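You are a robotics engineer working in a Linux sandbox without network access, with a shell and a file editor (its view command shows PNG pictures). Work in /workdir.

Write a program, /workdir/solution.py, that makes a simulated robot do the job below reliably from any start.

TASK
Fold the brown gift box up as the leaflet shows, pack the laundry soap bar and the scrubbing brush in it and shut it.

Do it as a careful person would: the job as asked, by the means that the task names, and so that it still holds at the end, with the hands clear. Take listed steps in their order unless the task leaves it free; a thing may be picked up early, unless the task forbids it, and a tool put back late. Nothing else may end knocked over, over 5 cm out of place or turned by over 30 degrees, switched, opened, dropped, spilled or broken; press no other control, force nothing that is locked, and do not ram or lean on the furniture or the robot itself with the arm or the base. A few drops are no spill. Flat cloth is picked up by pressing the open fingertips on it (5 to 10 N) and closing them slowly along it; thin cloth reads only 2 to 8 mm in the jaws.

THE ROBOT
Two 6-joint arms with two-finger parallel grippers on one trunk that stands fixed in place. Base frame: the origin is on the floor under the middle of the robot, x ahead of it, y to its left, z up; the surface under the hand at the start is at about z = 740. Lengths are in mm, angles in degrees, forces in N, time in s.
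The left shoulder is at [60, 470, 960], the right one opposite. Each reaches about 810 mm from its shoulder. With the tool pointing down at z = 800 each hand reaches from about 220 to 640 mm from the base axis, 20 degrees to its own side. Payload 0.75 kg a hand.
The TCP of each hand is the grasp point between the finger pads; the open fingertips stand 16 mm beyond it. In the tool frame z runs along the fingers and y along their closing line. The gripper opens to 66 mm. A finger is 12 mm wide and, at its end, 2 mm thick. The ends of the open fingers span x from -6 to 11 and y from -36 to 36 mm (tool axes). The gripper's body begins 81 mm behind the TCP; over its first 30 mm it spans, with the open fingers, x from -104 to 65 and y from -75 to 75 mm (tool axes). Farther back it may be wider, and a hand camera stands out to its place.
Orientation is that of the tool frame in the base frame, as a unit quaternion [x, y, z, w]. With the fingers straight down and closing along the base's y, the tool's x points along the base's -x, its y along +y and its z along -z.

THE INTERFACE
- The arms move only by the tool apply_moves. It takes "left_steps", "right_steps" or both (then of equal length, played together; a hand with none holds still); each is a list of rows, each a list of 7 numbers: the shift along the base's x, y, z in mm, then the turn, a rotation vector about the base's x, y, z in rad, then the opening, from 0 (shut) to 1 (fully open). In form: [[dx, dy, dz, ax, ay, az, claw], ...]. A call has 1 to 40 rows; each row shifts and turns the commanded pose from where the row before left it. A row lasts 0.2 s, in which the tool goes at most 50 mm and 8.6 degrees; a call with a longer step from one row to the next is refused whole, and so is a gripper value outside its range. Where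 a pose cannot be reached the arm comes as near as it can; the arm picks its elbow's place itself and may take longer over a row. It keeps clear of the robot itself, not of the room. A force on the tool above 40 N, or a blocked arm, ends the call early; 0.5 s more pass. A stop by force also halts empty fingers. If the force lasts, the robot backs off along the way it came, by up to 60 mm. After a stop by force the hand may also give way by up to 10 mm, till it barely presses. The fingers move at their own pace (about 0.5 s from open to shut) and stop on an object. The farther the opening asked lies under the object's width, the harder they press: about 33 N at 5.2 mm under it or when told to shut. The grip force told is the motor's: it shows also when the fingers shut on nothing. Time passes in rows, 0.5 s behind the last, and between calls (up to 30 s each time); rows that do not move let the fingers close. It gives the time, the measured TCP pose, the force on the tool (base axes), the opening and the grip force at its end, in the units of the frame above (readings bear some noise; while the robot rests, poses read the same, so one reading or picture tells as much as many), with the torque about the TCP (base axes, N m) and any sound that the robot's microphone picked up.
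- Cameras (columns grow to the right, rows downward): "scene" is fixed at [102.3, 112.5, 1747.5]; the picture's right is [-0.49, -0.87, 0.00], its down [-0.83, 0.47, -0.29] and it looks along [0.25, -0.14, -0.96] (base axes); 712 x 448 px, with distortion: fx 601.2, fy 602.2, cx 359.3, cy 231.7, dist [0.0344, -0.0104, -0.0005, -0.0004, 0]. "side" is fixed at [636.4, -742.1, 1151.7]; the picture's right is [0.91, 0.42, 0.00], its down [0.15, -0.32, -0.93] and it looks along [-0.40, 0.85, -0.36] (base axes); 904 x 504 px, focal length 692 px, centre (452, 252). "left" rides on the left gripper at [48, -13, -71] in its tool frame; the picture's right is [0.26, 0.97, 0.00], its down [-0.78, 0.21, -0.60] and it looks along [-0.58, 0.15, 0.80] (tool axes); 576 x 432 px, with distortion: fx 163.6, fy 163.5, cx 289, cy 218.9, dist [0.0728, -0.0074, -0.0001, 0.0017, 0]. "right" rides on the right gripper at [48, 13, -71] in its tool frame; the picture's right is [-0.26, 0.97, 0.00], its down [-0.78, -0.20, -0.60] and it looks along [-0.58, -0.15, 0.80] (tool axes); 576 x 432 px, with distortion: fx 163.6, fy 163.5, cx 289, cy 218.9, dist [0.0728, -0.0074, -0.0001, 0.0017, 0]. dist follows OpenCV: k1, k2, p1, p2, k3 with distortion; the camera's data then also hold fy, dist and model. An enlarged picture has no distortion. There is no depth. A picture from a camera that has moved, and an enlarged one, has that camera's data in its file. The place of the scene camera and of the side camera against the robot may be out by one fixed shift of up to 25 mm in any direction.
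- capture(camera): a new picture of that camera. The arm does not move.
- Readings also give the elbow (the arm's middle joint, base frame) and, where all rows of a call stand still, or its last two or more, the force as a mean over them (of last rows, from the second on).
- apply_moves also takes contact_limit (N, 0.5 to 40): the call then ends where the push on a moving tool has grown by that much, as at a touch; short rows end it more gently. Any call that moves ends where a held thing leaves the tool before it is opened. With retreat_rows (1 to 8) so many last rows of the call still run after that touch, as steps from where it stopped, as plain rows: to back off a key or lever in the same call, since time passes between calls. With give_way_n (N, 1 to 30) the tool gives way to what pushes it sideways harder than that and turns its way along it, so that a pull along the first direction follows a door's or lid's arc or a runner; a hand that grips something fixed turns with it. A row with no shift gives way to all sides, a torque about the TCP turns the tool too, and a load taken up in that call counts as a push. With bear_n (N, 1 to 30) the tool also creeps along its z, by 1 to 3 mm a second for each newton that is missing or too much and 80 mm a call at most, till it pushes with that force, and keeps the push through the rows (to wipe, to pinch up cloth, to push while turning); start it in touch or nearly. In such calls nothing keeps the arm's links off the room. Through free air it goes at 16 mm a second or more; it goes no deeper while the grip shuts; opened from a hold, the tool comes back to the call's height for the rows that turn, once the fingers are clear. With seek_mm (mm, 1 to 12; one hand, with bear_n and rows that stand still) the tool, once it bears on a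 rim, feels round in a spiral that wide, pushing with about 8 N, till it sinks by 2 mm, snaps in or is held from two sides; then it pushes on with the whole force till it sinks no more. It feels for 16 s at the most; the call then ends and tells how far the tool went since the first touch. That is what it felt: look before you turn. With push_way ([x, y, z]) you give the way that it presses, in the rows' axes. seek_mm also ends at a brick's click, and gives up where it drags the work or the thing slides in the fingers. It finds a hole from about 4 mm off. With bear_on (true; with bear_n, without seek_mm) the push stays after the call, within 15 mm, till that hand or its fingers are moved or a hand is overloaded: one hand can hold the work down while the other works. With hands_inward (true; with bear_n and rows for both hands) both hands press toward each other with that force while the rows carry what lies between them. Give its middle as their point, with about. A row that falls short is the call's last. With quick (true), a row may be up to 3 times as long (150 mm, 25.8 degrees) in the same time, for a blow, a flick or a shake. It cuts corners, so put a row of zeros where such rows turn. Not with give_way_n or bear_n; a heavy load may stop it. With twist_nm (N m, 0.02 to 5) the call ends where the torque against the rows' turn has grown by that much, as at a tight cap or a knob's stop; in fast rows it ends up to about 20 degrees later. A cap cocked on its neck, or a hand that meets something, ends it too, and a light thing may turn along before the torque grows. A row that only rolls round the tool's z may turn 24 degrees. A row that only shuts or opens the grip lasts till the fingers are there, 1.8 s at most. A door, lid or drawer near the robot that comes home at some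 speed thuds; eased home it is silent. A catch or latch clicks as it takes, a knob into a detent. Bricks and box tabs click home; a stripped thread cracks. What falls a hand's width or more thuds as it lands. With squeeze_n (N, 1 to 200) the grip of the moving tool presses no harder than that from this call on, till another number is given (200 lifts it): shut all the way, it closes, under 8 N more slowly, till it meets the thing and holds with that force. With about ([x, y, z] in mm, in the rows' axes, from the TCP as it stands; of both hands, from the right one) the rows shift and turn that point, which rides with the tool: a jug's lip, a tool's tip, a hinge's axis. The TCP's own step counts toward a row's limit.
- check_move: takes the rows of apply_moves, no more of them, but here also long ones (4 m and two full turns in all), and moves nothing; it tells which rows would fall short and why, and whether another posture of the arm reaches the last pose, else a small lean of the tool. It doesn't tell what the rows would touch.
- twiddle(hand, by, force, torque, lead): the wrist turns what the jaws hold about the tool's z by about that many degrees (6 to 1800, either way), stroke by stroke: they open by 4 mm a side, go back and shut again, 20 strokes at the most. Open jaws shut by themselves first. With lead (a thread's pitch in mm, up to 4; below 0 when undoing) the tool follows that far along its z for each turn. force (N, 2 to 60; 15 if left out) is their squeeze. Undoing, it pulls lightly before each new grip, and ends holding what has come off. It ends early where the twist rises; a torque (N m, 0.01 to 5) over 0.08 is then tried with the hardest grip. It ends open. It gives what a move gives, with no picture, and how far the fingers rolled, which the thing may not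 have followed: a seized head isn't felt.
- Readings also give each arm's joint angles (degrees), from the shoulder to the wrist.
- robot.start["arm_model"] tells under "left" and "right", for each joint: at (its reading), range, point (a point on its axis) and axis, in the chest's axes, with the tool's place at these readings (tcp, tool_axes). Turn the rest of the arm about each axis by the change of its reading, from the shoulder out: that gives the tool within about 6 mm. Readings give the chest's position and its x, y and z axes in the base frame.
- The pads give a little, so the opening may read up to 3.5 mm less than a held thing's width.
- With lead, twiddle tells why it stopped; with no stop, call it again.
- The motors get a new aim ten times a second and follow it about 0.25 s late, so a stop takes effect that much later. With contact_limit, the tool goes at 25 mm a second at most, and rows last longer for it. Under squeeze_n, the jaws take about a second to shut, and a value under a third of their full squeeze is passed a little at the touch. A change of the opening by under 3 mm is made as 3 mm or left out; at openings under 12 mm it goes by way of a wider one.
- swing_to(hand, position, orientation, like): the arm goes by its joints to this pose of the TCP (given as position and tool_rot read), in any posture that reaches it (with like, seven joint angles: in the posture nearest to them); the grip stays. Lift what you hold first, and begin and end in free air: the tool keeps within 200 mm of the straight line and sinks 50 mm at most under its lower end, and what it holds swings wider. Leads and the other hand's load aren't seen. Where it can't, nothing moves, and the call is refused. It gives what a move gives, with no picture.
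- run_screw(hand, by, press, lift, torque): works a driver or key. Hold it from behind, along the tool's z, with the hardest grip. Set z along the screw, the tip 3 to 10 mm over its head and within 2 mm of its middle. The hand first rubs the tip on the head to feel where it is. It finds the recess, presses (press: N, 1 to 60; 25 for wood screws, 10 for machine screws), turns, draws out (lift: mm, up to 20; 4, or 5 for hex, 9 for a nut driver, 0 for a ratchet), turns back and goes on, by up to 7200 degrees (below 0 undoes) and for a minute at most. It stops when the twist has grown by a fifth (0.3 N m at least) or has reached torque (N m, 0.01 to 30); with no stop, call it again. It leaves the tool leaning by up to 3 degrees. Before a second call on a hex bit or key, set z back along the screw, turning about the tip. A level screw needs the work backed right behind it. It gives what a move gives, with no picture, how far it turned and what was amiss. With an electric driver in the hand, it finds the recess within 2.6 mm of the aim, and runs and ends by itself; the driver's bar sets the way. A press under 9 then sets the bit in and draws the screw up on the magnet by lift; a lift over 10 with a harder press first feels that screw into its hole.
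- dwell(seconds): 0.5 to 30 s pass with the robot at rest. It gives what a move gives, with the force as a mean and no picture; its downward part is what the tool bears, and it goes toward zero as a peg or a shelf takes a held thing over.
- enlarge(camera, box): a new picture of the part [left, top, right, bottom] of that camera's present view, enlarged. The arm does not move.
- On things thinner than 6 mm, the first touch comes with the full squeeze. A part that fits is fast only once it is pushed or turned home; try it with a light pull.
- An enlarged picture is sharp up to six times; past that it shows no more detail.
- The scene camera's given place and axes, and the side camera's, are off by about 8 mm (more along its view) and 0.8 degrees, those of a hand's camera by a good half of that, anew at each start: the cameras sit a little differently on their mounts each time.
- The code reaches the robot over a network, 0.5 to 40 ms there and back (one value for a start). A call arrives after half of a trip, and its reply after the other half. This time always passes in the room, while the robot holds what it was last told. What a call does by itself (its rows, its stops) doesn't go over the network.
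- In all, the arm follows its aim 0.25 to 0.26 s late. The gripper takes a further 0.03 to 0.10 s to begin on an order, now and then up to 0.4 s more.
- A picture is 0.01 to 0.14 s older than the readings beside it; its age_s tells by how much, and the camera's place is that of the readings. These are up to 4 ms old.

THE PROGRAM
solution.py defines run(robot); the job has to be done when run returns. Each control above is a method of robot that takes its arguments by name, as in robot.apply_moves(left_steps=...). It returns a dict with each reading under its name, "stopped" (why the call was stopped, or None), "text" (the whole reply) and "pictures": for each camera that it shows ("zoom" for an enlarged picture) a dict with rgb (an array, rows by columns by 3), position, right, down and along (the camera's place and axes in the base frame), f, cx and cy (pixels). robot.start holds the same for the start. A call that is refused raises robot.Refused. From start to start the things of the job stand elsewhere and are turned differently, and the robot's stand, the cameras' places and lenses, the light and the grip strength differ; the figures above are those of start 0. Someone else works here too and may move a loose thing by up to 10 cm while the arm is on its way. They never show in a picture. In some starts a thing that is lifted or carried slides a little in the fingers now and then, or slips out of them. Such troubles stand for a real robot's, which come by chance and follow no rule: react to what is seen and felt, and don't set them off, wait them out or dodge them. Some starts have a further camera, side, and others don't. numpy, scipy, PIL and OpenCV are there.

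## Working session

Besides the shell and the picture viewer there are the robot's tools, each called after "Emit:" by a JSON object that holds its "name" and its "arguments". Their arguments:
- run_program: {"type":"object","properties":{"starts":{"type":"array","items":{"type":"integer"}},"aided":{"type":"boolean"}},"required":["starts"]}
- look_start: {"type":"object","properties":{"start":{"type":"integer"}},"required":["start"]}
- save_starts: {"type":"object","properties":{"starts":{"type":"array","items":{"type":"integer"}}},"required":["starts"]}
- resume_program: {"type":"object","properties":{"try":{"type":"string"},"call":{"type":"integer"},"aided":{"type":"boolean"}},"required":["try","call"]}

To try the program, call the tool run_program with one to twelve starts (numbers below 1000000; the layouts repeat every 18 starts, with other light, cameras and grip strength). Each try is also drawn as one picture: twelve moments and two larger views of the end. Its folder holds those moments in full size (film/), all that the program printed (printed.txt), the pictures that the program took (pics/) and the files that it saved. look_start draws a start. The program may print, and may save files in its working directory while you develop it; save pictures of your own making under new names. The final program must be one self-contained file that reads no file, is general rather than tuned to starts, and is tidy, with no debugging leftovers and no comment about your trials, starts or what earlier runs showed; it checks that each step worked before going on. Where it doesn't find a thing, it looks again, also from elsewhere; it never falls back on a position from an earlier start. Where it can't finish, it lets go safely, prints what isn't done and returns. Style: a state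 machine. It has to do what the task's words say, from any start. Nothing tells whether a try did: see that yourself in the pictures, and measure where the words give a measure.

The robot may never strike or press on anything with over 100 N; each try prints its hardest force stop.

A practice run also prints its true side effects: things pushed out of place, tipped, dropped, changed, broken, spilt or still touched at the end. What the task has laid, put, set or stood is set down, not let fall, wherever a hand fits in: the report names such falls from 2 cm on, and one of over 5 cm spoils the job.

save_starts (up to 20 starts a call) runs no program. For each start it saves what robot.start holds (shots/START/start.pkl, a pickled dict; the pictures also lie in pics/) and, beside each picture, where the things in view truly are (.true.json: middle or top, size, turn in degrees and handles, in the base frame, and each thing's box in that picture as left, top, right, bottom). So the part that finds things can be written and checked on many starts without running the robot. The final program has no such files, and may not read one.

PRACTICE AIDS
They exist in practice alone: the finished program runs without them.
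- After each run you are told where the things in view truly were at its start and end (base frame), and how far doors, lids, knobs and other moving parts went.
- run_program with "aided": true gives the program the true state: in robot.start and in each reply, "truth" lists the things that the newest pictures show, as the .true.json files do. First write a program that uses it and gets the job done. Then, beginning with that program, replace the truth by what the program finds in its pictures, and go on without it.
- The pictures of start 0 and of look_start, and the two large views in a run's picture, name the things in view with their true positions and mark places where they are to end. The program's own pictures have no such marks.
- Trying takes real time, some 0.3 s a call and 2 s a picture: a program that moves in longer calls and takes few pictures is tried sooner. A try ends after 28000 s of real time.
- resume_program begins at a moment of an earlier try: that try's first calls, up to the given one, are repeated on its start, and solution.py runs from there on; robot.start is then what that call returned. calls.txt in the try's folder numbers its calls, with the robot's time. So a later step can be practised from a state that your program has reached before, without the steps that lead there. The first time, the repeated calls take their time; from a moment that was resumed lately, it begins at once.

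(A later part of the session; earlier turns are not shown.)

```bash
cd /workdir; cat src/m5_skills.py
```

```text
# ---------------------------------------------------------------- the steps of folding

ANCHOR_PRESS = 22.0
SIDEWAYS = (-34, -22, -10, 0, 10, 22, 34)


@dataclass
class Hinge:
    """A crease that lies on the table, with the length of board beyond it."""
    out: np.ndarray
    at: float
    length: float

    @property
    def along(self):
        return np.cross(Z, self.out)

    @property
    def axis(self):
        return np.cross(self.out, Z)

    def radial(self, angle):
        return self.out * cosd(angle) + Z * sind(angle)

    def point(self, angle, radius, offset):
        return self.out * self.at + self.along * offset + Z * BOARD / 2 + self.radial(angle) * radius

    def facing(self, finger, lean, sideways):
        """The tool's orientation with that finger's pad facing the crease, leaning back from it and sideways."""
        return turn(self.out, sideways) @ tool_axes(-self.out * sind(lean) - Z * cosd(lean), self.out * finger)


def hinge_of(name):
    return Hinge(PANELS[name].out, PANELS[name].at, PANELS[name].length)


def edge_of(name, angles):
    """The middle of a panel's outer edge."""
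    panel = PANELS[name]
    return panel_frames(angles)[name](panel.out * (panel.at + panel.length))


def grid(xs, ys):
    return [np.array([x, y, BOARD]) for x in xs for y in ys]


class Step:
    """Something that one hand does to the box, mostly while the other hand pins the blank to the table."""
    touched = ()
    anchors = None
    push = 5.0
    result = {}

    def surcharge(self, hand, way, world):
        """What a way costs beyond its own poses."""
        return 0.0

    def worked(self, angles):
        return all(angles[name] > 0.45 * angle for name, angle in self.result.items() if angle > 0)

    def approach(self, plan, world):
        """The poses from which the hands begin."""
        goals = {plan.hand: plan.way.keys[0].seen_from(world.box)}
        if plan.anchor:
            goals[OTHER[plan.hand]] = plan.anchor.keys[0].seen_from(world.box)
        return goals

    def look(self, job, plan):
        job.glance([OTHER[plan.hand] if plan.anchor else plan.hand])

    def anchor_cost(self, way, spots):
        """An anchor off the line of the push lets the blank swing round."""
        torque = self.push * abs(spots @ self.hinge.along - way.style.offset) / 1000
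        return np.where(torque < 0.75, (torque / 0.45) ** 2, np.inf)

    def pin(self, job, plan, preload):
        """Presses the other hand's shut fingers on the blank, braced against the coming push. Returns the box's place."""
        hand, box = OTHER[plan.hand], job.world.box
        job.rig.press_on(hand, plan.anchor.keys[-1].seen_from(box), box.rot @ preload - ANCHOR_PRESS * Z)
        return job.glance([plan.hand], slid=3.0)

    def unpin(self, job, plan):
        job.rig.lift_off(OTHER[plan.hand], HOVER - 20)


@dataclass
class Grip:
    """How the working finger stands to a crease."""
    finger: int
    offset: float
    rot: np.ndarray
    lean: float = 0.0
    top: float = 0.0


class Nick(Step):
    """Bends a flat panel for the first time, so that its edge stays off the table.

    One finger presses on the board behind the crease, the other pinches the panel's edge, and the hand tips over.
    """
    BEND = 33.0
    FIRST_LEAN = 6.0
    PRESS = 27.0
    SQUEEZE = 14.0

    def __init__(self, name, angles, offsets):
        self.name, self.hinge, self.touched = name, hinge_of(name), [name, PANELS[name].parent]
        self.result = {name: 12.0}
        hinge, ways = self.hinge, []
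        for offset, finger, sideways in itertools.product(offsets, (1, -1), SIDEWAYS):
            grip = Grip(finger, offset, hinge.facing(finger, self.FIRST_LEAN, sideways))
            landed = tip_at(hinge.point(0, (hinge.length + JAW) / 2 + 0.7, offset) - Z * BOARD / 2, grip.rot, JAW, finger)
            level = swung(landed, finger, hinge.axis, self.FIRST_LEAN - 2.5)
            bent = [swung(level, -finger, hinge.axis, a) for a in (self.BEND / 2, self.BEND)]
            ways.append(Way((sideways / 22) ** 2 + abs(offset) / 200, [landed.shifted(Z * HOVER), landed, *bent], grip))
        self.work = Choice(ways, [(1, angles), (3, {**angles, name: self.BEND})], self.touched)

    def surcharge(self, hand, way, world):
        """The outer finger needs the table under it."""
        return 0.0 if world.edge.inverse()(world.box(way.keys[1].tip(way.style.finger)))[0] > 15 else np.inf

    def perform(self, job, plan):
        rig, hand, finger = job.rig, plan.hand, plan.way.style.finger
        box = job.world.box
        axis, inward = box.rot @ self.hinge.axis, -box.rot @ self.hinge.out
        landing = plan.way.keys[1].seen_from(box)
        for _ in range(3):
            rig.press_on(hand, landing, -20 * Z)
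            self.level(job, plan, axis)
            rig.push(hand, inward * 4)
            rig.go(hand, rig.aim[hand].opened(0), stuck=True, squeeze_n=self.SQUEEZE)
            pinch = rig.pose(hand)
            job.note(f"pinched {pinch.width:.1f}")
            if not self.hinge.length - 20 < pinch.width < self.hinge.length - 1:
                break
            # The inner finger stands on the panel itself; the outer one has found the edge.
            self.let_go(rig, hand, finger)
            landing = tip_at(pinch.tip(finger) - inward * 3.5, turn(axis, -2) @ pinch.rot, JAW, finger)
        else:
            raise Trouble(f"no pinch across the crease of the {self.name}")
        for bend in (6, 7, 7, 7, 6):
            if rig.pose(hand).width < self.hinge.length - 8:
                break
            pinch = swung(rig.aim[hand].opened(rig.pose(hand).width), -finger, axis, bend)
            rig.go(hand, rig.sprung(hand, pinch, -0.6 * Z * (self.PRESS + rig.effort(hand)[2])).opened(0), angle=2.5, stuck=True)
            job.note(f"bent {rig.pose(hand).width:.1f}")
        self.let_go(rig, hand, finger)
        rig.go(hand, rig.aim[hand].shifted(Z * 45), step=25)

    def let_go(self, rig, hand, finger):
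        """Eases the grip and the press, and opens fully only when the inner finger is off the board."""
        here = rig.pose(hand)
        eased = tip_at(here.tip(-finger), here.rot, min(JAW, here.width + 5), -finger)
        rig.go(hand, eased, eased.shifted(Z * 12), step=14)
        rig.go(hand, tip_at(here.tip(-finger) + Z * 14, here.rot, JAW, -finger), squeeze_n=200)

    def level(self, job, plan, axis):
        """Tips the pressing hand until the inner finger bears the load and the outer one just clears the table."""
        rig, hand, finger = job.rig, plan.hand, plan.way.style.finger
        floor = None
        for _ in range(18):
            press = -rig.effort(hand)[2]
            balance = np.clip(rig.moment(hand) @ axis / max(press, 10) / (JAW / 2000), -1, 1)
            outer = rig.pose(hand).tip(finger)[2]
            if balance > -0.25:
                floor = outer
            job.note(f"level out {outer:.2f} bal {balance:.2f}")
            if floor is None:
                stride = -1.2
            elif balance > -0.65:
                stride = 1.2 if balance > 0.5 else 0.5
            elif outer - floor > 0.6:
                stride = 0.2 - (outer - floor)
            else:
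                return
            tipped = swung(rig.aim[hand], finger * balance, axis, stride)
            rig.go(hand, rig.sprung(hand, tipped, Z * 0.5 * (press - self.PRESS)), stuck=True)
        raise Trouble("the fingers did not come level")


class Fold(Step):
    """Gets a finger under a panel's raised edge and bends it over, so far that it stands when it has sprung back."""
    OPENING = 30.0
    TOE_IN = 6.0
    DEPTH = 11.0
    push = 7.0

    def __init__(self, name, angles, offsets, spots, top=165.0, press=29.0):
        self.name, self.top, self.press = name, top, press
        self.result = {name: 0.57 * top - 7.5}
        self.result.update({ear: -35.0 for ear in EARS if PANELS[ear].parent == name})
        self.hinge, self.touched = self.crease(angles)
        self.start = np.clip(np.degrees(np.arcsin(self.edge_height(angles) / self.hinge.length)), 4, 70)
        bends, ways = np.linspace(45, top, 4), []
        for offset, finger, lean, sideways in itertools.product(offsets, (1, -1), (16, 24, 32), SIDEWAYS):
            grip = Grip(finger, offset, self.hinge.facing(finger, lean, sideways), lean)
            outside = self.on_arc(grip, self.start).shifted(self.hinge.out * 20)
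            keys = [outside.shifted(Z * HOVER), outside, *(self.on_arc(grip, a) for a in bends)]
            ways.append(Way((sideways / 34) ** 2 + ((lean - 24) / 14) ** 2, keys, grip))
        stages = [{**angles, name: a} for a in bends]
        self.work = Choice(ways, [(1, angles), *enumerate(stages, 2)], self.touched)
        self.anchors = Choice(anchor_ways(lying(spots, angles)), [(1, stage) for stage in stages[1:]])

    def crease(self, angles):
        return hinge_of(self.name), [self.name]

    def edge_height(self, angles):
        return min(edge_of(self.name, angles)[2], self.hinge.length)

    def on_arc(self, grip, angle):
        """While the panel is low its edge rests on the pad; then the fingertip bears on its face."""
        slope = max(90 - grip.lean - self.TOE_IN, angle)
        edge = self.hinge.point(angle, self.hinge.length, grip.offset)
        lowest = 3.5 + 6 * abs(grip.rot[2, 0])
        depth = min(self.DEPTH, (edge[2] - lowest) / sind(slope)) if angle < 90 else self.DEPTH
        return tip_at(edge - self.hinge.radial(slope) * depth, grip.rot, self.OPENING, grip.finger)

    def force_at(self, angle):
        """Across the panel to bend it, and toward the crease to keep the hold while the panel is low."""
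        return self.hinge.radial(angle + 90) * 300 / self.hinge.length - self.hinge.radial(angle) * np.interp(angle, (15, 80), (7, 0))

    def sweep(self, job, plan, angles):
        box = job.world.box
        stops = ({plan.hand: (self.on_arc(plan.way.style, a).seen_from(box), box.rot @ self.force_at(a))} for a in angles)
        job.rig.follow(stops, most=6, note=job.note)

    def perform(self, job, plan):
        rig, hand = job.rig, plan.hand
        box = self.pin(job, plan, self.hinge.out * 4)
        rig.go(hand, plan.way.keys[1].seen_from(box), step=25)
        rig.go(hand, self.on_arc(plan.way.style, self.start).shifted(self.hinge.out * 11).seen_from(box))
        rig.settle(hand, within=1.2)
        rig.go(hand, self.on_arc(plan.way.style, self.start).shifted(-self.hinge.out * 2).seen_from(box), step=7)
        reach = min(self.top, 150)
        self.sweep(job, plan, [self.start + 4, *np.linspace(self.start + 16, reach, int((reach - self.start) / 26) + 2)])
        if self.press:
            for share in (0.6, 0.85, 1, 1):
                rig.hold_force(hand, box.rot @ self.hinge.radial(self.top + 85) * self.press * share, tries=1)
                job.note("press")
        back = [self.on_arc(plan.way.style, a).seen_from(box) for a in np.linspace(reach, self.result[self.name] - 9, 4)]
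        rig.go(hand, *back, back[-1].shifted(Z * 45 + box.rot @ self.hinge.out * 15), step=20)
        self.unpin(job, plan)


class StandSide(Fold):
    """Pushes a side upright again. Tucking its ears leaves it leaning outward."""
    push = 3.0

    def __init__(self, name, angles, spots):
        super().__init__(name, angles, (-30, 0, 30), spots, top=94.0, press=0.0)
        self.result = {name: 85.0}


class RaiseFront(Fold):
    """Lifts the front wall, with the wall top and the inner wall on it, until it stands against the sides."""

    def __init__(self, angles):
        spots = grid((-55, -25, 0, 25, 55), (-10, 20, 45))
        super().__init__("front wall", angles, (-20, 0, 20), spots, top=92.0, press=0.0)

    def crease(self, angles):
        reach = np.linalg.norm(edge_of("inner wall", angles)[1:] + (76.5, 0))
        return Hinge(-Y, 76.5, reach), ROLL

    def edge_height(self, angles):
        return min(edge_of("inner wall", angles)[2], self.hinge.length)


@functools.cache
def ear_frame(name, angle, side_angle):
    return panel_frames({PANELS[name].parent: side_angle, name: angle})[name]


class TuckEar(Step):
    """Sweeps an ear round until it nearly lies against its side, so that it stays turned in.

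    A push on the ear's top edge tips the side over, so the finger leans such that its tip pushes, low down.
    """
    RADIUS = 45.0
    HEIGHT = 18.0
    TOP = 55.8
    LAST = 172.0

    def __init__(self, name, angles):
        side = PANELS[name].parent
        self.name, self.touched, self.result = name, [name, side], {name: 88.0, side: 72.0}
        self.up, self.away, self.side_angle = PANELS[side].out, PANELS[name].out, angles[side]
        self.start, ways = angles[name] - 17, []
        normals = np.array([ear_frame(name, a, 88.0).rot[:, 2] for a in (5, 55)])
        inside = ear_frame(name, min(0, angles[name]), self.side_angle).inverse()
        for (lean, rot), finger in itertools.product(tool_turns((10, 19, 28), 30, 20), (1, -1)):
            low = (FINGER_EDGES * (1, finger, 1) @ rot.T @ normals.T).max() < 0.04 or self.start > 30
            for tilt in (0, 20, 36) if low and finger * rot[:, 1] @ normals[0] < -0.6 else ():
                grip = Grip(finger, 0.0, rot, tilt)
                first, *rest = (self.on_arc(grip, a) for a in (self.start, 45, 90, 130, self.LAST))
                if min(inside(first.tip(-finger) - rot[:, 2] * above)[2] for above in (0, 38)) > 12:
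                    cost = (lean / 26) ** 2 + tilt / 90 + (70 - self.yielded(grip)) / 20
                    ways.append(Way(cost, [first.shifted(Z * 75), first, *rest], grip))
        self.work = Choice(ways, [(key, {**angles, side: 80}) for key in range(1, 6)], self.touched)
        spots = lying(grid(-self.up[0] * np.array([0, 25, 50]), (-105, -50, -25, 0, 25, 50, 105)), angles)
        self.anchors = Choice(anchor_ways(spots), [(1, angles), (1, {**angles, name: 90})])

    def tool_at(self, grip, angle):
        """The hand leans outward at first, and may tilt inward as the ear comes round."""
        return turn(np.cross(self.up, Z), np.interp(angle, (60, 150), (0, grip.lean))) @ grip.rot

    def yielded(self, grip):
        """The angle to which the side gives way in the end, until only the fingertip bears on the ear."""
        edges = FINGER_EDGES * (1, grip.finger, 1) @ self.tool_at(grip, self.LAST).T
        return float(np.clip(np.round(np.degrees(np.arctan2(edges[:, 2], edges @ self.up)).min() - 2), 48, 68))

    def frame(self, grip, angle):
        side_angle = np.interp(angle, (0, 70, 110, 150), (self.side_angle, 89, 84, self.yielded(grip)))
        return ear_frame(self.name, angle, side_angle)

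    def on_arc(self, grip, angle):
        """The pose in which the finger just touches the ear at this angle."""
        frame, tool, height = self.frame(grip, angle), self.tool_at(grip, angle), self.HEIGHT
        rot = (frame.rot.T @ tool) * (1, grip.finger, 1)
        tips, edges = FINGER_CORNERS @ rot.T, FINGER_EDGES @ rot.T
< truncated lines 323-453 >
...dth:.1f}")
            if rig.pose(hand).width < 10:
                break
        if rig.pose(hand).width > 14:
            raise Trouble("the inner wall did not come upright")
        rig.hold_force(hand, -4 * Z, tries=1)
        job.expect(self.pinched)

    def press_ridge(self, job, plan):
        rig, other, world = job.rig, OTHER[plan.hand], job.world
        self.unpin(job, plan)
        for _, press in self.pressers(plan.hand, rig.pose(plan.hand), world)[:40:3]:
            if route := find_route(rig, world, {other: press.keys[0].seen_from(world.box)}, busy=plan.hand):
                go_along(rig, route)
                rig.settle(other, within=3, tries=1)
                return rig.press_on(other, press.keys[1].seen_from(job.glance([other], slid=3.0)), -self.tabs.PRESS * Z)
        raise Trouble("the other hand cannot get at the ridge")

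    def latch(self, job, plan):
        """Eases the pinch by degrees, so that the inner wall slides down before it can spring away from the slots."""
        rig, hand, other = job.rig, plan.hand, OTHER[plan.hand]
        job.note("pressed")
        for squeeze in (9, 6, 4):
            if "click" not in rig.heard:
                rig.go(hand, *[rig.aim[hand]] * 3, stuck=True, squeeze_n=squeeze)
                job.note(f"eased {rig.pose(hand).width:.1f} {rig.reply[hand + '_grasp_force']}")
            if "click" not in rig.heard:
                self.tabs.rock(job, other)
        here = rig.pose(hand)
        rig.go(hand, *[rig.aim[hand].opened(here.width + 5)] * 2, stuck=True, squeeze_n=200)
        rig.go(hand, here.opened(26))
        self.tabs.rock(job, other)

    def let_go(self, job, plan):
        """Opens wide, or else an inner wall that springs back would hook the box to the hand."""
        rig, finger, here = job.rig, plan.way.style.finger, job.rig.pose(plan.hand)
        wide = tip_at(here.tip(finger) + job.world.box.rot @ (0, -9, 3), here.rot, 30 if "click" in rig.heard else 62, finger)
        rig.go(plan.hand, wide, squeeze_n=200, step=16)
        rig.go(plan.hand, wide, wide.shifted(Z * 75), step=16)

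    def perform(self, job, plan):
        self.pin(job, plan, -Y * 3)
        self.roll(job, plan)
        try:
            for phase in (self.pinch, self.press_ridge, self.latch):
                phase(job, plan)
        finally:
            self.let_go(job, plan)
        self.unpin(job, plan)
        self.tabs.check(job)


class RaiseBack(Step):
    """Takes a standing wing between the fingers, and draws the lid and the back wall up by it."""
    name = "back wall"
    touched = WINGS
    result = {"back wall": 32.0, "lid": 0.0}
    TOP, RELEASE = 86.0, 46.0

    def __init__(self, angles):
        self.angles, self.start, ways = angles, max(0.0, angles["back wall"]), []
        turns = np.linspace(self.start, self.TOP, 4)
        for side, finger, inward, first, last in itertools.product((-1, 1), (1, -1), (-6, 2, 10), (-30, -10, 10, 30), (30, 36, 42)):
            grip = Grip(finger, side, turn(Y, -side * inward) @ tool_axes(-Z, X * finger), first, last)
            keys = [self.at(grip, a, 34) for a in turns]
            cost = ((inward - 4) / 14) ** 2 + (first + 30) / 120 + (42 - last) / 30
            ways.append(Way(cost, [keys[0].shifted(Z * 65), *keys, self.clear(grip)], grip))
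        stages = [self.stage(a) for a in turns]
        self.work = Choice(ways, enumerate(stages, 1), self.touched)
        spots = grid((-55, -30, 0, 30, 55), (-38, -12, 14))
        self.anchors = Choice(anchor_ways(spots, (0, 12, 22, 32), rolls=30), [(0, self.stage(self.RELEASE)), (1, stages[-1])])

    def stage(self, angle):
        """The lid's crease gives a little, so that the hand never pulls the boards straight."""
        return {**self.angles, "back wall": angle, "lid": self.angles["lid"] + 6 * (angle - self.start) / (self.TOP - self.start)}

    def at(self, grip, angle, width):
        """The hand leans less than the wing turns; the wing pivots between the fingertips."""
        wing = panel_frames(self.stage(angle))[WINGS[grip.offset > 0]]
        rot = turn(X, np.interp(angle, (0, self.TOP), (grip.lean, grip.top))) @ grip.rot
        return tip_at(wing((grip.offset * 120, 190, BOARD / 2 + 2)), rot, width)

    def clear(self, grip):
        return self.at(grip, self.RELEASE, 30).shifted((0, -25, 40))

    def anchor_cost(self, way, spots):
        return (14 - spots[:, 1]) / 80

    def perform(self, job, plan):
        rig, hand, grip = job.rig, plan.hand, plan.way.style
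        box = self.pin(job, plan, np.zeros(3))
        rig.go(hand, self.at(grip, self.start, 34).seen_from(box), step=25)
        rig.settle(hand, within=2, tries=1)
        rig.go(hand, *[rig.aim[hand].opened(0)] * 4)
        job.note(f"gripped {rig.pose(hand).width:.1f}")
        for part in (np.linspace(self.start, self.TOP, 10)[1:], np.linspace(self.TOP, self.RELEASE, 5)[1:]):
            rig.go(hand, *(self.at(grip, a, 0).seen_from(box) for a in part), step=20)
            job.note(f"raised {rig.pose(hand).width:.1f}")
        here = rig.aim[hand].opened(30)
        rig.go(hand, here, here, self.clear(grip).seen_from(box), step=20)
        self.unpin(job, plan)


SHUT_CORNERS = np.vstack([FINGER_CORNERS, FINGER_CORNERS * (1, -1, 1)])
SHUT_EDGES = np.vstack([FINGER_EDGES, FINGER_EDGES * (1, -1, 1)])


def slant(rot, toward):
    """By how much the flank of the shut fingers that faces `toward` leans back from the upright."""
    edges = SHUT_EDGES @ rot.T
    return np.degrees(np.arctan2(-edges @ toward, edges[:, 2])).min()


def corner_at(point, rot, toward):
    """The pose in which that corner of the shut fingertips which lies farthest `toward` is at a point."""
    corners = SHUT_CORNERS @ rot.T
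    reach = corners @ toward
    return tip_at(point - corners[reach > reach.max() - 0.7].mean(0), rot)


class ShutLid(Step):
    """One hand pushes the lid over and bears on it. The other holds the box at first, and then turns the flap in.

    Only the flap's spring against the inner wall keeps the lid shut, so it is bent no further than it has to be.
    """
    name = "lid"
    touched = ["lid", "lid flap"]
    result = {"back wall": 90.0, "lid": 90.0, "lid flap": 90.0}
    CREASE = np.array([0.0, 76.5, 58.7])
    POISED, ENTERED = 153.0, 163.5  # directions of the lid
    # The y and z of the tucking fingertips, their push along y and z, and the push on the lid along y and z.
    STROKE = [(-90, 82, 1.5, -0.5, -1, -2), (-80, 75, 3, -1, -3, -3), (-70, 72, 4, 0, -4, -4), (-61, 70, 5, 0, -5, -5)]

    def __init__(self, angles):
        self.angles, self.hinge, ways = angles, hinge_of("back wall"), []
        self.creased = angles["lid"] > 15
        self.unpinned = np.clip(92 + angles["lid"], 133, 143)
        self.start = min(angles["back wall"] + angles["lid"], self.unpinned - 5)
        self.upright = np.clip(92 + angles["lid"] if self.creased else 100 + 1.6 * max(0, angles["lid"]), self.start + 5, self.unpinned)
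        turns = np.linspace(self.start, self.POISED, 5)[1:]
        for offset, (lean, rot) in itertools.product((-36, -18, 0, 18, 36), tool_turns((15, 26, 34, 42), 30, 30)):
            if slant(rot, -Y) > max(33 - self.start, 95 - self.start - angles["lid flap"] * (not self.creased), -10):
                grip = Grip(0, offset, rot, slant(rot, -Y))
                outside = self.on_lid(grip, self.start).shifted(Y * 22)
                keys = [outside.shifted(Z * 60), outside, *(self.on_lid(grip, a) for a in turns)]
                ways.append(Way((lean / 55) ** 2 + abs(offset) / 90 + max(0, 42 - self.start - grip.lean) / 15, keys, grip))
        self.work = Choice(ways, [(1, angles), *enumerate(map(self.stage, turns), 2)], self.touched)
        holds, least = [], 1 + 1.3 * (self.unpinned - 133)
        for x, (lean, rot) in itertools.product((-36, -18, 0, 18, 36), tool_turns((26, 32, 38, 44), 20, 30)):
            if least < slant(rot, Y) < least + 15:
                erect = turn(X, -slant(rot, Y)) @ rot
                waiting, tucking = (corner_at(np.array([x, y, z]), erect, Y) for y, z in ((-122, 105), self.STROKE[-1][:2]))
                holds.append(Way((lean / 55) ** 2, [waiting, corner_at(RIDGE + (x, -2, 0), rot, -Z), tucking], RIDGE + X * x))
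        self.anchors = Choice(holds, [(0, self.stage(self.POISED)), (1, self.stage(self.unpinned))], FRONT)

    def stage(self, direction):
        """The creases when the lid points this way. The back wall comes upright before the lid bends much further."""
        back = np.interp(direction, (self.start, self.upright), (self.angles["back wall"], 90))
        return {**self.angles, "back wall": back, "lid": direction - back}

    def on_lid(self, grip, direction):
        """At first the lid's edge rests on the flank of the fingers; then their tips bear on its face.

        A lid that is creased already is pushed low down at first, so that its wings do not come down behind the box.
        Once the box stands free the tips slip toward the crease, or else they would drag it along.
        """
        slope = max(90 - grip.lean, direction)
        edge = panel_frames(self.stage(direction))["lid"]((grip.offset, PANELS["lid flap"].at + BOARD / 2, 0))
        if self.creased:
            depth = np.interp(direction, (self.upright - 1, self.upright + 3, self.POISED), (115, 38, 50))
        else:
            depth = np.interp(direction, (self.unpinned - 3, self.POISED), (24, 50))
        return corner_at(edge - self.hinge.radial(slope) * depth, grip.rot, self.hinge.radial(slope + 90))

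    def before_flap(self, hold, y, z):
        """The pose in which the tucking fingertips, with their flank upright, reach in to this y and z."""
        return hold.keys[2].shifted(np.array([0, y, z]) - (0, *self.STROKE[-1][:2]))

    def anchor_cost(self, way, spots):
        return ((spots[:, 0] - way.style.offset) / 24) ** 2

    def direction(self, job, plan):
        """Where the lid points, as the fingers on it tell."""
        _, y, z = job.world.box.inverse()(job.rig.pose(plan.hand).tip()) - self.CREASE
        return np.degrees(np.arctan2(z, y)) % 360 + 2

    def bearing(self, job, direction):
        """The pose that takes the lid on from where it was poised to this direction."""
        poised, pose = self.poised
        box = job.world.box
        tip = self.CREASE + turn(self.hinge.axis, direction - poised) @ (box.inverse()(pose.tip()) - self.CREASE)
        return tip_at(box(tip - self.hinge.radial(direction) * 0.3 * max(0, direction - poised)), pose.rot)

    def swing_over(self, job, plan):
        rig, hand, other, grip = job.rig, plan.hand, OTHER[plan.hand], plan.way.style
        rig.go(other, plan.anchor.keys[1].shifted(Z * 40).seen_from(job.world.box))
        rig.press_on(other, plan.anchor.keys[1].seen_from(job.world.box), -18 * Z)
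        box = job.glance([hand], slid=3.0)
        rig.go(hand, plan.way.keys[1].seen_from(box), step=25)
        rig.settle(hand, within=3, tries=1)
        directions = np.union1d(np.linspace(self.start, self.unpinned + 3, 14), (self.upright - 1, self.upright + 3))
        rig.go(hand, *(self.on_lid(grip, a).seen_from(box) for a in directions), step=20)
        job.note("over")
        here = rig.pose(other).opened(0)
        rig.go(other, here, here.shifted(Z * 8), here.shifted(box.rot @ (0, -40, 30)), plan.anchor.keys[0].seen_from(box), step=14)
        rig.go(hand, *(self.on_lid(grip, a).seen_from(box) for a in np.linspace(self.unpinned + 3, self.POISED, 3)[1:]), step=8)
        job.note("down")

    def poise(self, job, plan):
        rig, other = job.rig, OTHER[plan.hand]
        rig.settle(other, within=2, tries=1)
        job.expect({"back wall": 90.0}, doubt=1.5)
        job.expect({"lid": self.direction(job, plan) - 90}, doubt=3.0)
        box = job.glance([other], slid=6.0)
        self.poised = self.direction(job, plan), rig.pose(plan.hand)
        rig.go(other, self.before_flap(plan.anchor, -106, 94).seen_from(box), step=14)
        rig.settle(other, within=2, tries=1)
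        job.note(f"poised {self.poised[0]:.0f}")

    def stops(self, job, plan):
        """The flap is turned in under the poised lid. Then the lid comes down, and a flap that sticks is turned further."""
        box, other = job.world.box, OTHER[plan.hand]

        def stop(direction, y, z, *push):
            return {other: (self.before_flap(plan.anchor, y, z).seen_from(box), box.rot @ (0, *push[:2])),
                    plan.hand: (self.bearing(job, direction), box.rot @ (0, *push[2:]))}

        yield from (stop(self.POISED, *row) for row in self.STROKE)
        y, z, *push = self.STROKE[-1]
        for _ in range(3):
            if self.reach(job, plan) < y - 2.5:
                yield stop(self.POISED, y, z, *push)
        further = 0.0
        for _ in range(8):
            if (before := self.direction(job, plan)) > self.ENTERED:
                return
            goal = max(before, self.POISED - 2) + 3.5
            yield stop(goal, np.interp(goal, (161, 167), (y + further, y - 6)), z, *push)
            further = min(5.0, further + 2.5 * (self.direction(job, plan) < before + 1))

    def reach(self, job, plan):
        """The y to which the tucking fingertips have come."""
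        pose = job.rig.pose(OTHER[plan.hand]).seen_from(job.world.box.inverse())
        return (pose.tip() + SHUT_CORNERS @ pose.rot.T)[:, 1].max()

    def tuck_flap(self, job, plan):
        rig, other = job.rig, OTHER[plan.hand]
        for _ in range(3):
            self.poise(job, plan)
            rig.follow(self.stops(job, plan), most=5, step=8, note=job.note)
            entered = self.direction(job, plan) > self.ENTERED - 1.5 and self.reach(job, plan) > -73
            if not entered:
                rig.go(plan.hand, self.bearing(job, self.POISED - 3), step=8)
            box = job.world.box
            rig.go(other, rig.pose(other).opened(0).shifted(box.rot @ (0, -14, 4)), plan.anchor.keys[0].seen_from(box), step=12)
            job.note("let go")
            if entered:
                return
        raise Trouble("the flap did not go in")

    def press_home(self, job, plan):
        rig, hand = job.rig, plan.hand
        rig.follow(({hand: (self.bearing(job, a), -4 * Z)} for a in (173, 180)), most=3, step=8, note=job.note)
        for _ in range(5):
            if rig.effort(hand)[2] < -14:
                break
            rig.push(hand, -Z * 5)
            job.note("down")
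        rig.lift_off(hand, HOVER - 20)

    def perform(self, job, plan):
        for phase in (self.swing_over, self.tuck_flap, self.press_home):
            phase(job, plan)


def lying(spots, angles):
    """Those spots that lie well within a panel that is flat on the table."""
    frames = panel_frames(angles)
    flat = [PANELS[name].outline for name, frame in frames.items() if frame.rot[2, 2] > cosd(4)]
    return [spot for spot in spots if any(cuboid_distance(spot[:2], o.min(0), o.max(0)) < -8 for o in flat)]
```

```bash
cd /workdir/dev; cat sv.py; cat gl.py; timeout 100 python3 sv.py 069_start2 21
```

```text
# usage: sv.py RUN k [k..]  : overlays of the k-th look ; importable helpers
from vt import *
def looks(run): return pickle.load(open(sorted(glob.glob('/workdir/runs/'+run+'*'))[-1]+'/shots.pkl','rb'))
def rebuild(L,after=False):
    S=Sight(); S.state,S.cov=L['before'][0].copy(),L['before'][1].copy()
    if after: S.state=L['after'].copy()
    P=[{**p,'rgb':cv2.imdecode(p['rgb'],1)} for c,p,r in L['views']][-3:]
    return S,P,[make_view(S,c,p,r) for (c,_,r),p in zip(L['views'][-3:],P)]
def true_state(L):
    T=L['truth']; b=T['brown gift box']; return np.array([*b['centre'][:2],b['yaw']]),{n:T[n]['now'] if n in T else 0 for n in CREASES}
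if __name__=='__main__':
    Ls=looks(sys.argv[1]); ims=[]; print([(k,L['tag'][0],L['calls']) for k,L in enumerate(Ls)])
    for k in sys.argv[2:]:
        S,P,V=rebuild(Ls[int(k)],True); row=[overlay(p,v,S.box,S.angles,432/p['rgb'].shape[0],True) for p,v in zip(P,V)]
        ims+=row+[row[0]*0]*(3-len(row))
    if ims: sheet(ims,3)
# gl.py RUN.. : replays the glances of runs; prints those with a low agreement
from vt import *
def views_of(sh,S):
    V=[]
    for src,p,r in sh['views']:
        p={**p,'rgb':cv2.imdecode(p['rgb'],1)}
        rd=lambda h:Pose(np.array(r[h+'_position'],float),Rotation.from_quat(r[h+'_tool_rot']).as_matrix(),float(np.clip(r[h+'_width'],0,66)))
        v=View(src,p,rd(src) if src in HANDS else None); v.camera=S.camera(v)
        balls=[arm_balls(h,*vars(S.calibration(h).true_pose(rd(h))).values()) for h in HANDS]
        v.mask(np.vstack(balls),np.tile(ARM_RADII,2),[(Frame(np.eye(3),np.zeros(3)),*map(np.array,PLATFORM))]); V.append(v)
    return V
def shots(run): return pickle.load(open(f'/workdir/runs/{run}/shots.pkl','rb'))
if __name__=='__main__':
  for run in sys.argv[1:]:
    out=[]
    for k,sh in enumerate(shots(run)):
        if sh['tag']!='glance': continue
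        S=Sight(); S.state,S.cov=[a.copy() for a in sh['before']]; V=views_of(sh,S)
        S.loosen(3.0); S.loosen_arm(V[0].source,2.5); S.refine(V); su,w=S.support(V,S.angles).sum(1); out.append((su/(w+4),k,sh['calls'],w))
    out.sort(); print(run,len(out),'median %.2f'%np.median([o[0] for o in out]),' '.join(f'k{k}#{c}:{a:.2f}/{w:.0f}' for a,k,c,w in out[:8]),flush=True)
[(0, 's', 4), (1, 's', 7), (2, 's', 23), (3, 's', 26), (4, 's', 32), (5, 's', 35), (6, 's', 41), (7, 's', 43), (8, 's', 49), (9, 's', 51), (10, 's', 57), (11, 'g', 60), (12, 's', 84), (13, 'g', 86), (14, 's', 109), (15, 'g', 112), (16, 's', 130), (17, 'g', 132), (18, 's', 142), (19, 'g', 144), (20, 's', 155), (21, 'g', 158), (22, 's', 166), (23, 'g', 169), (24, 's', 177), (25, 'g', 179), (26, 's', 187), (27, 'g', 189), (28, 's', 197), (29, 'g', 199)]
```

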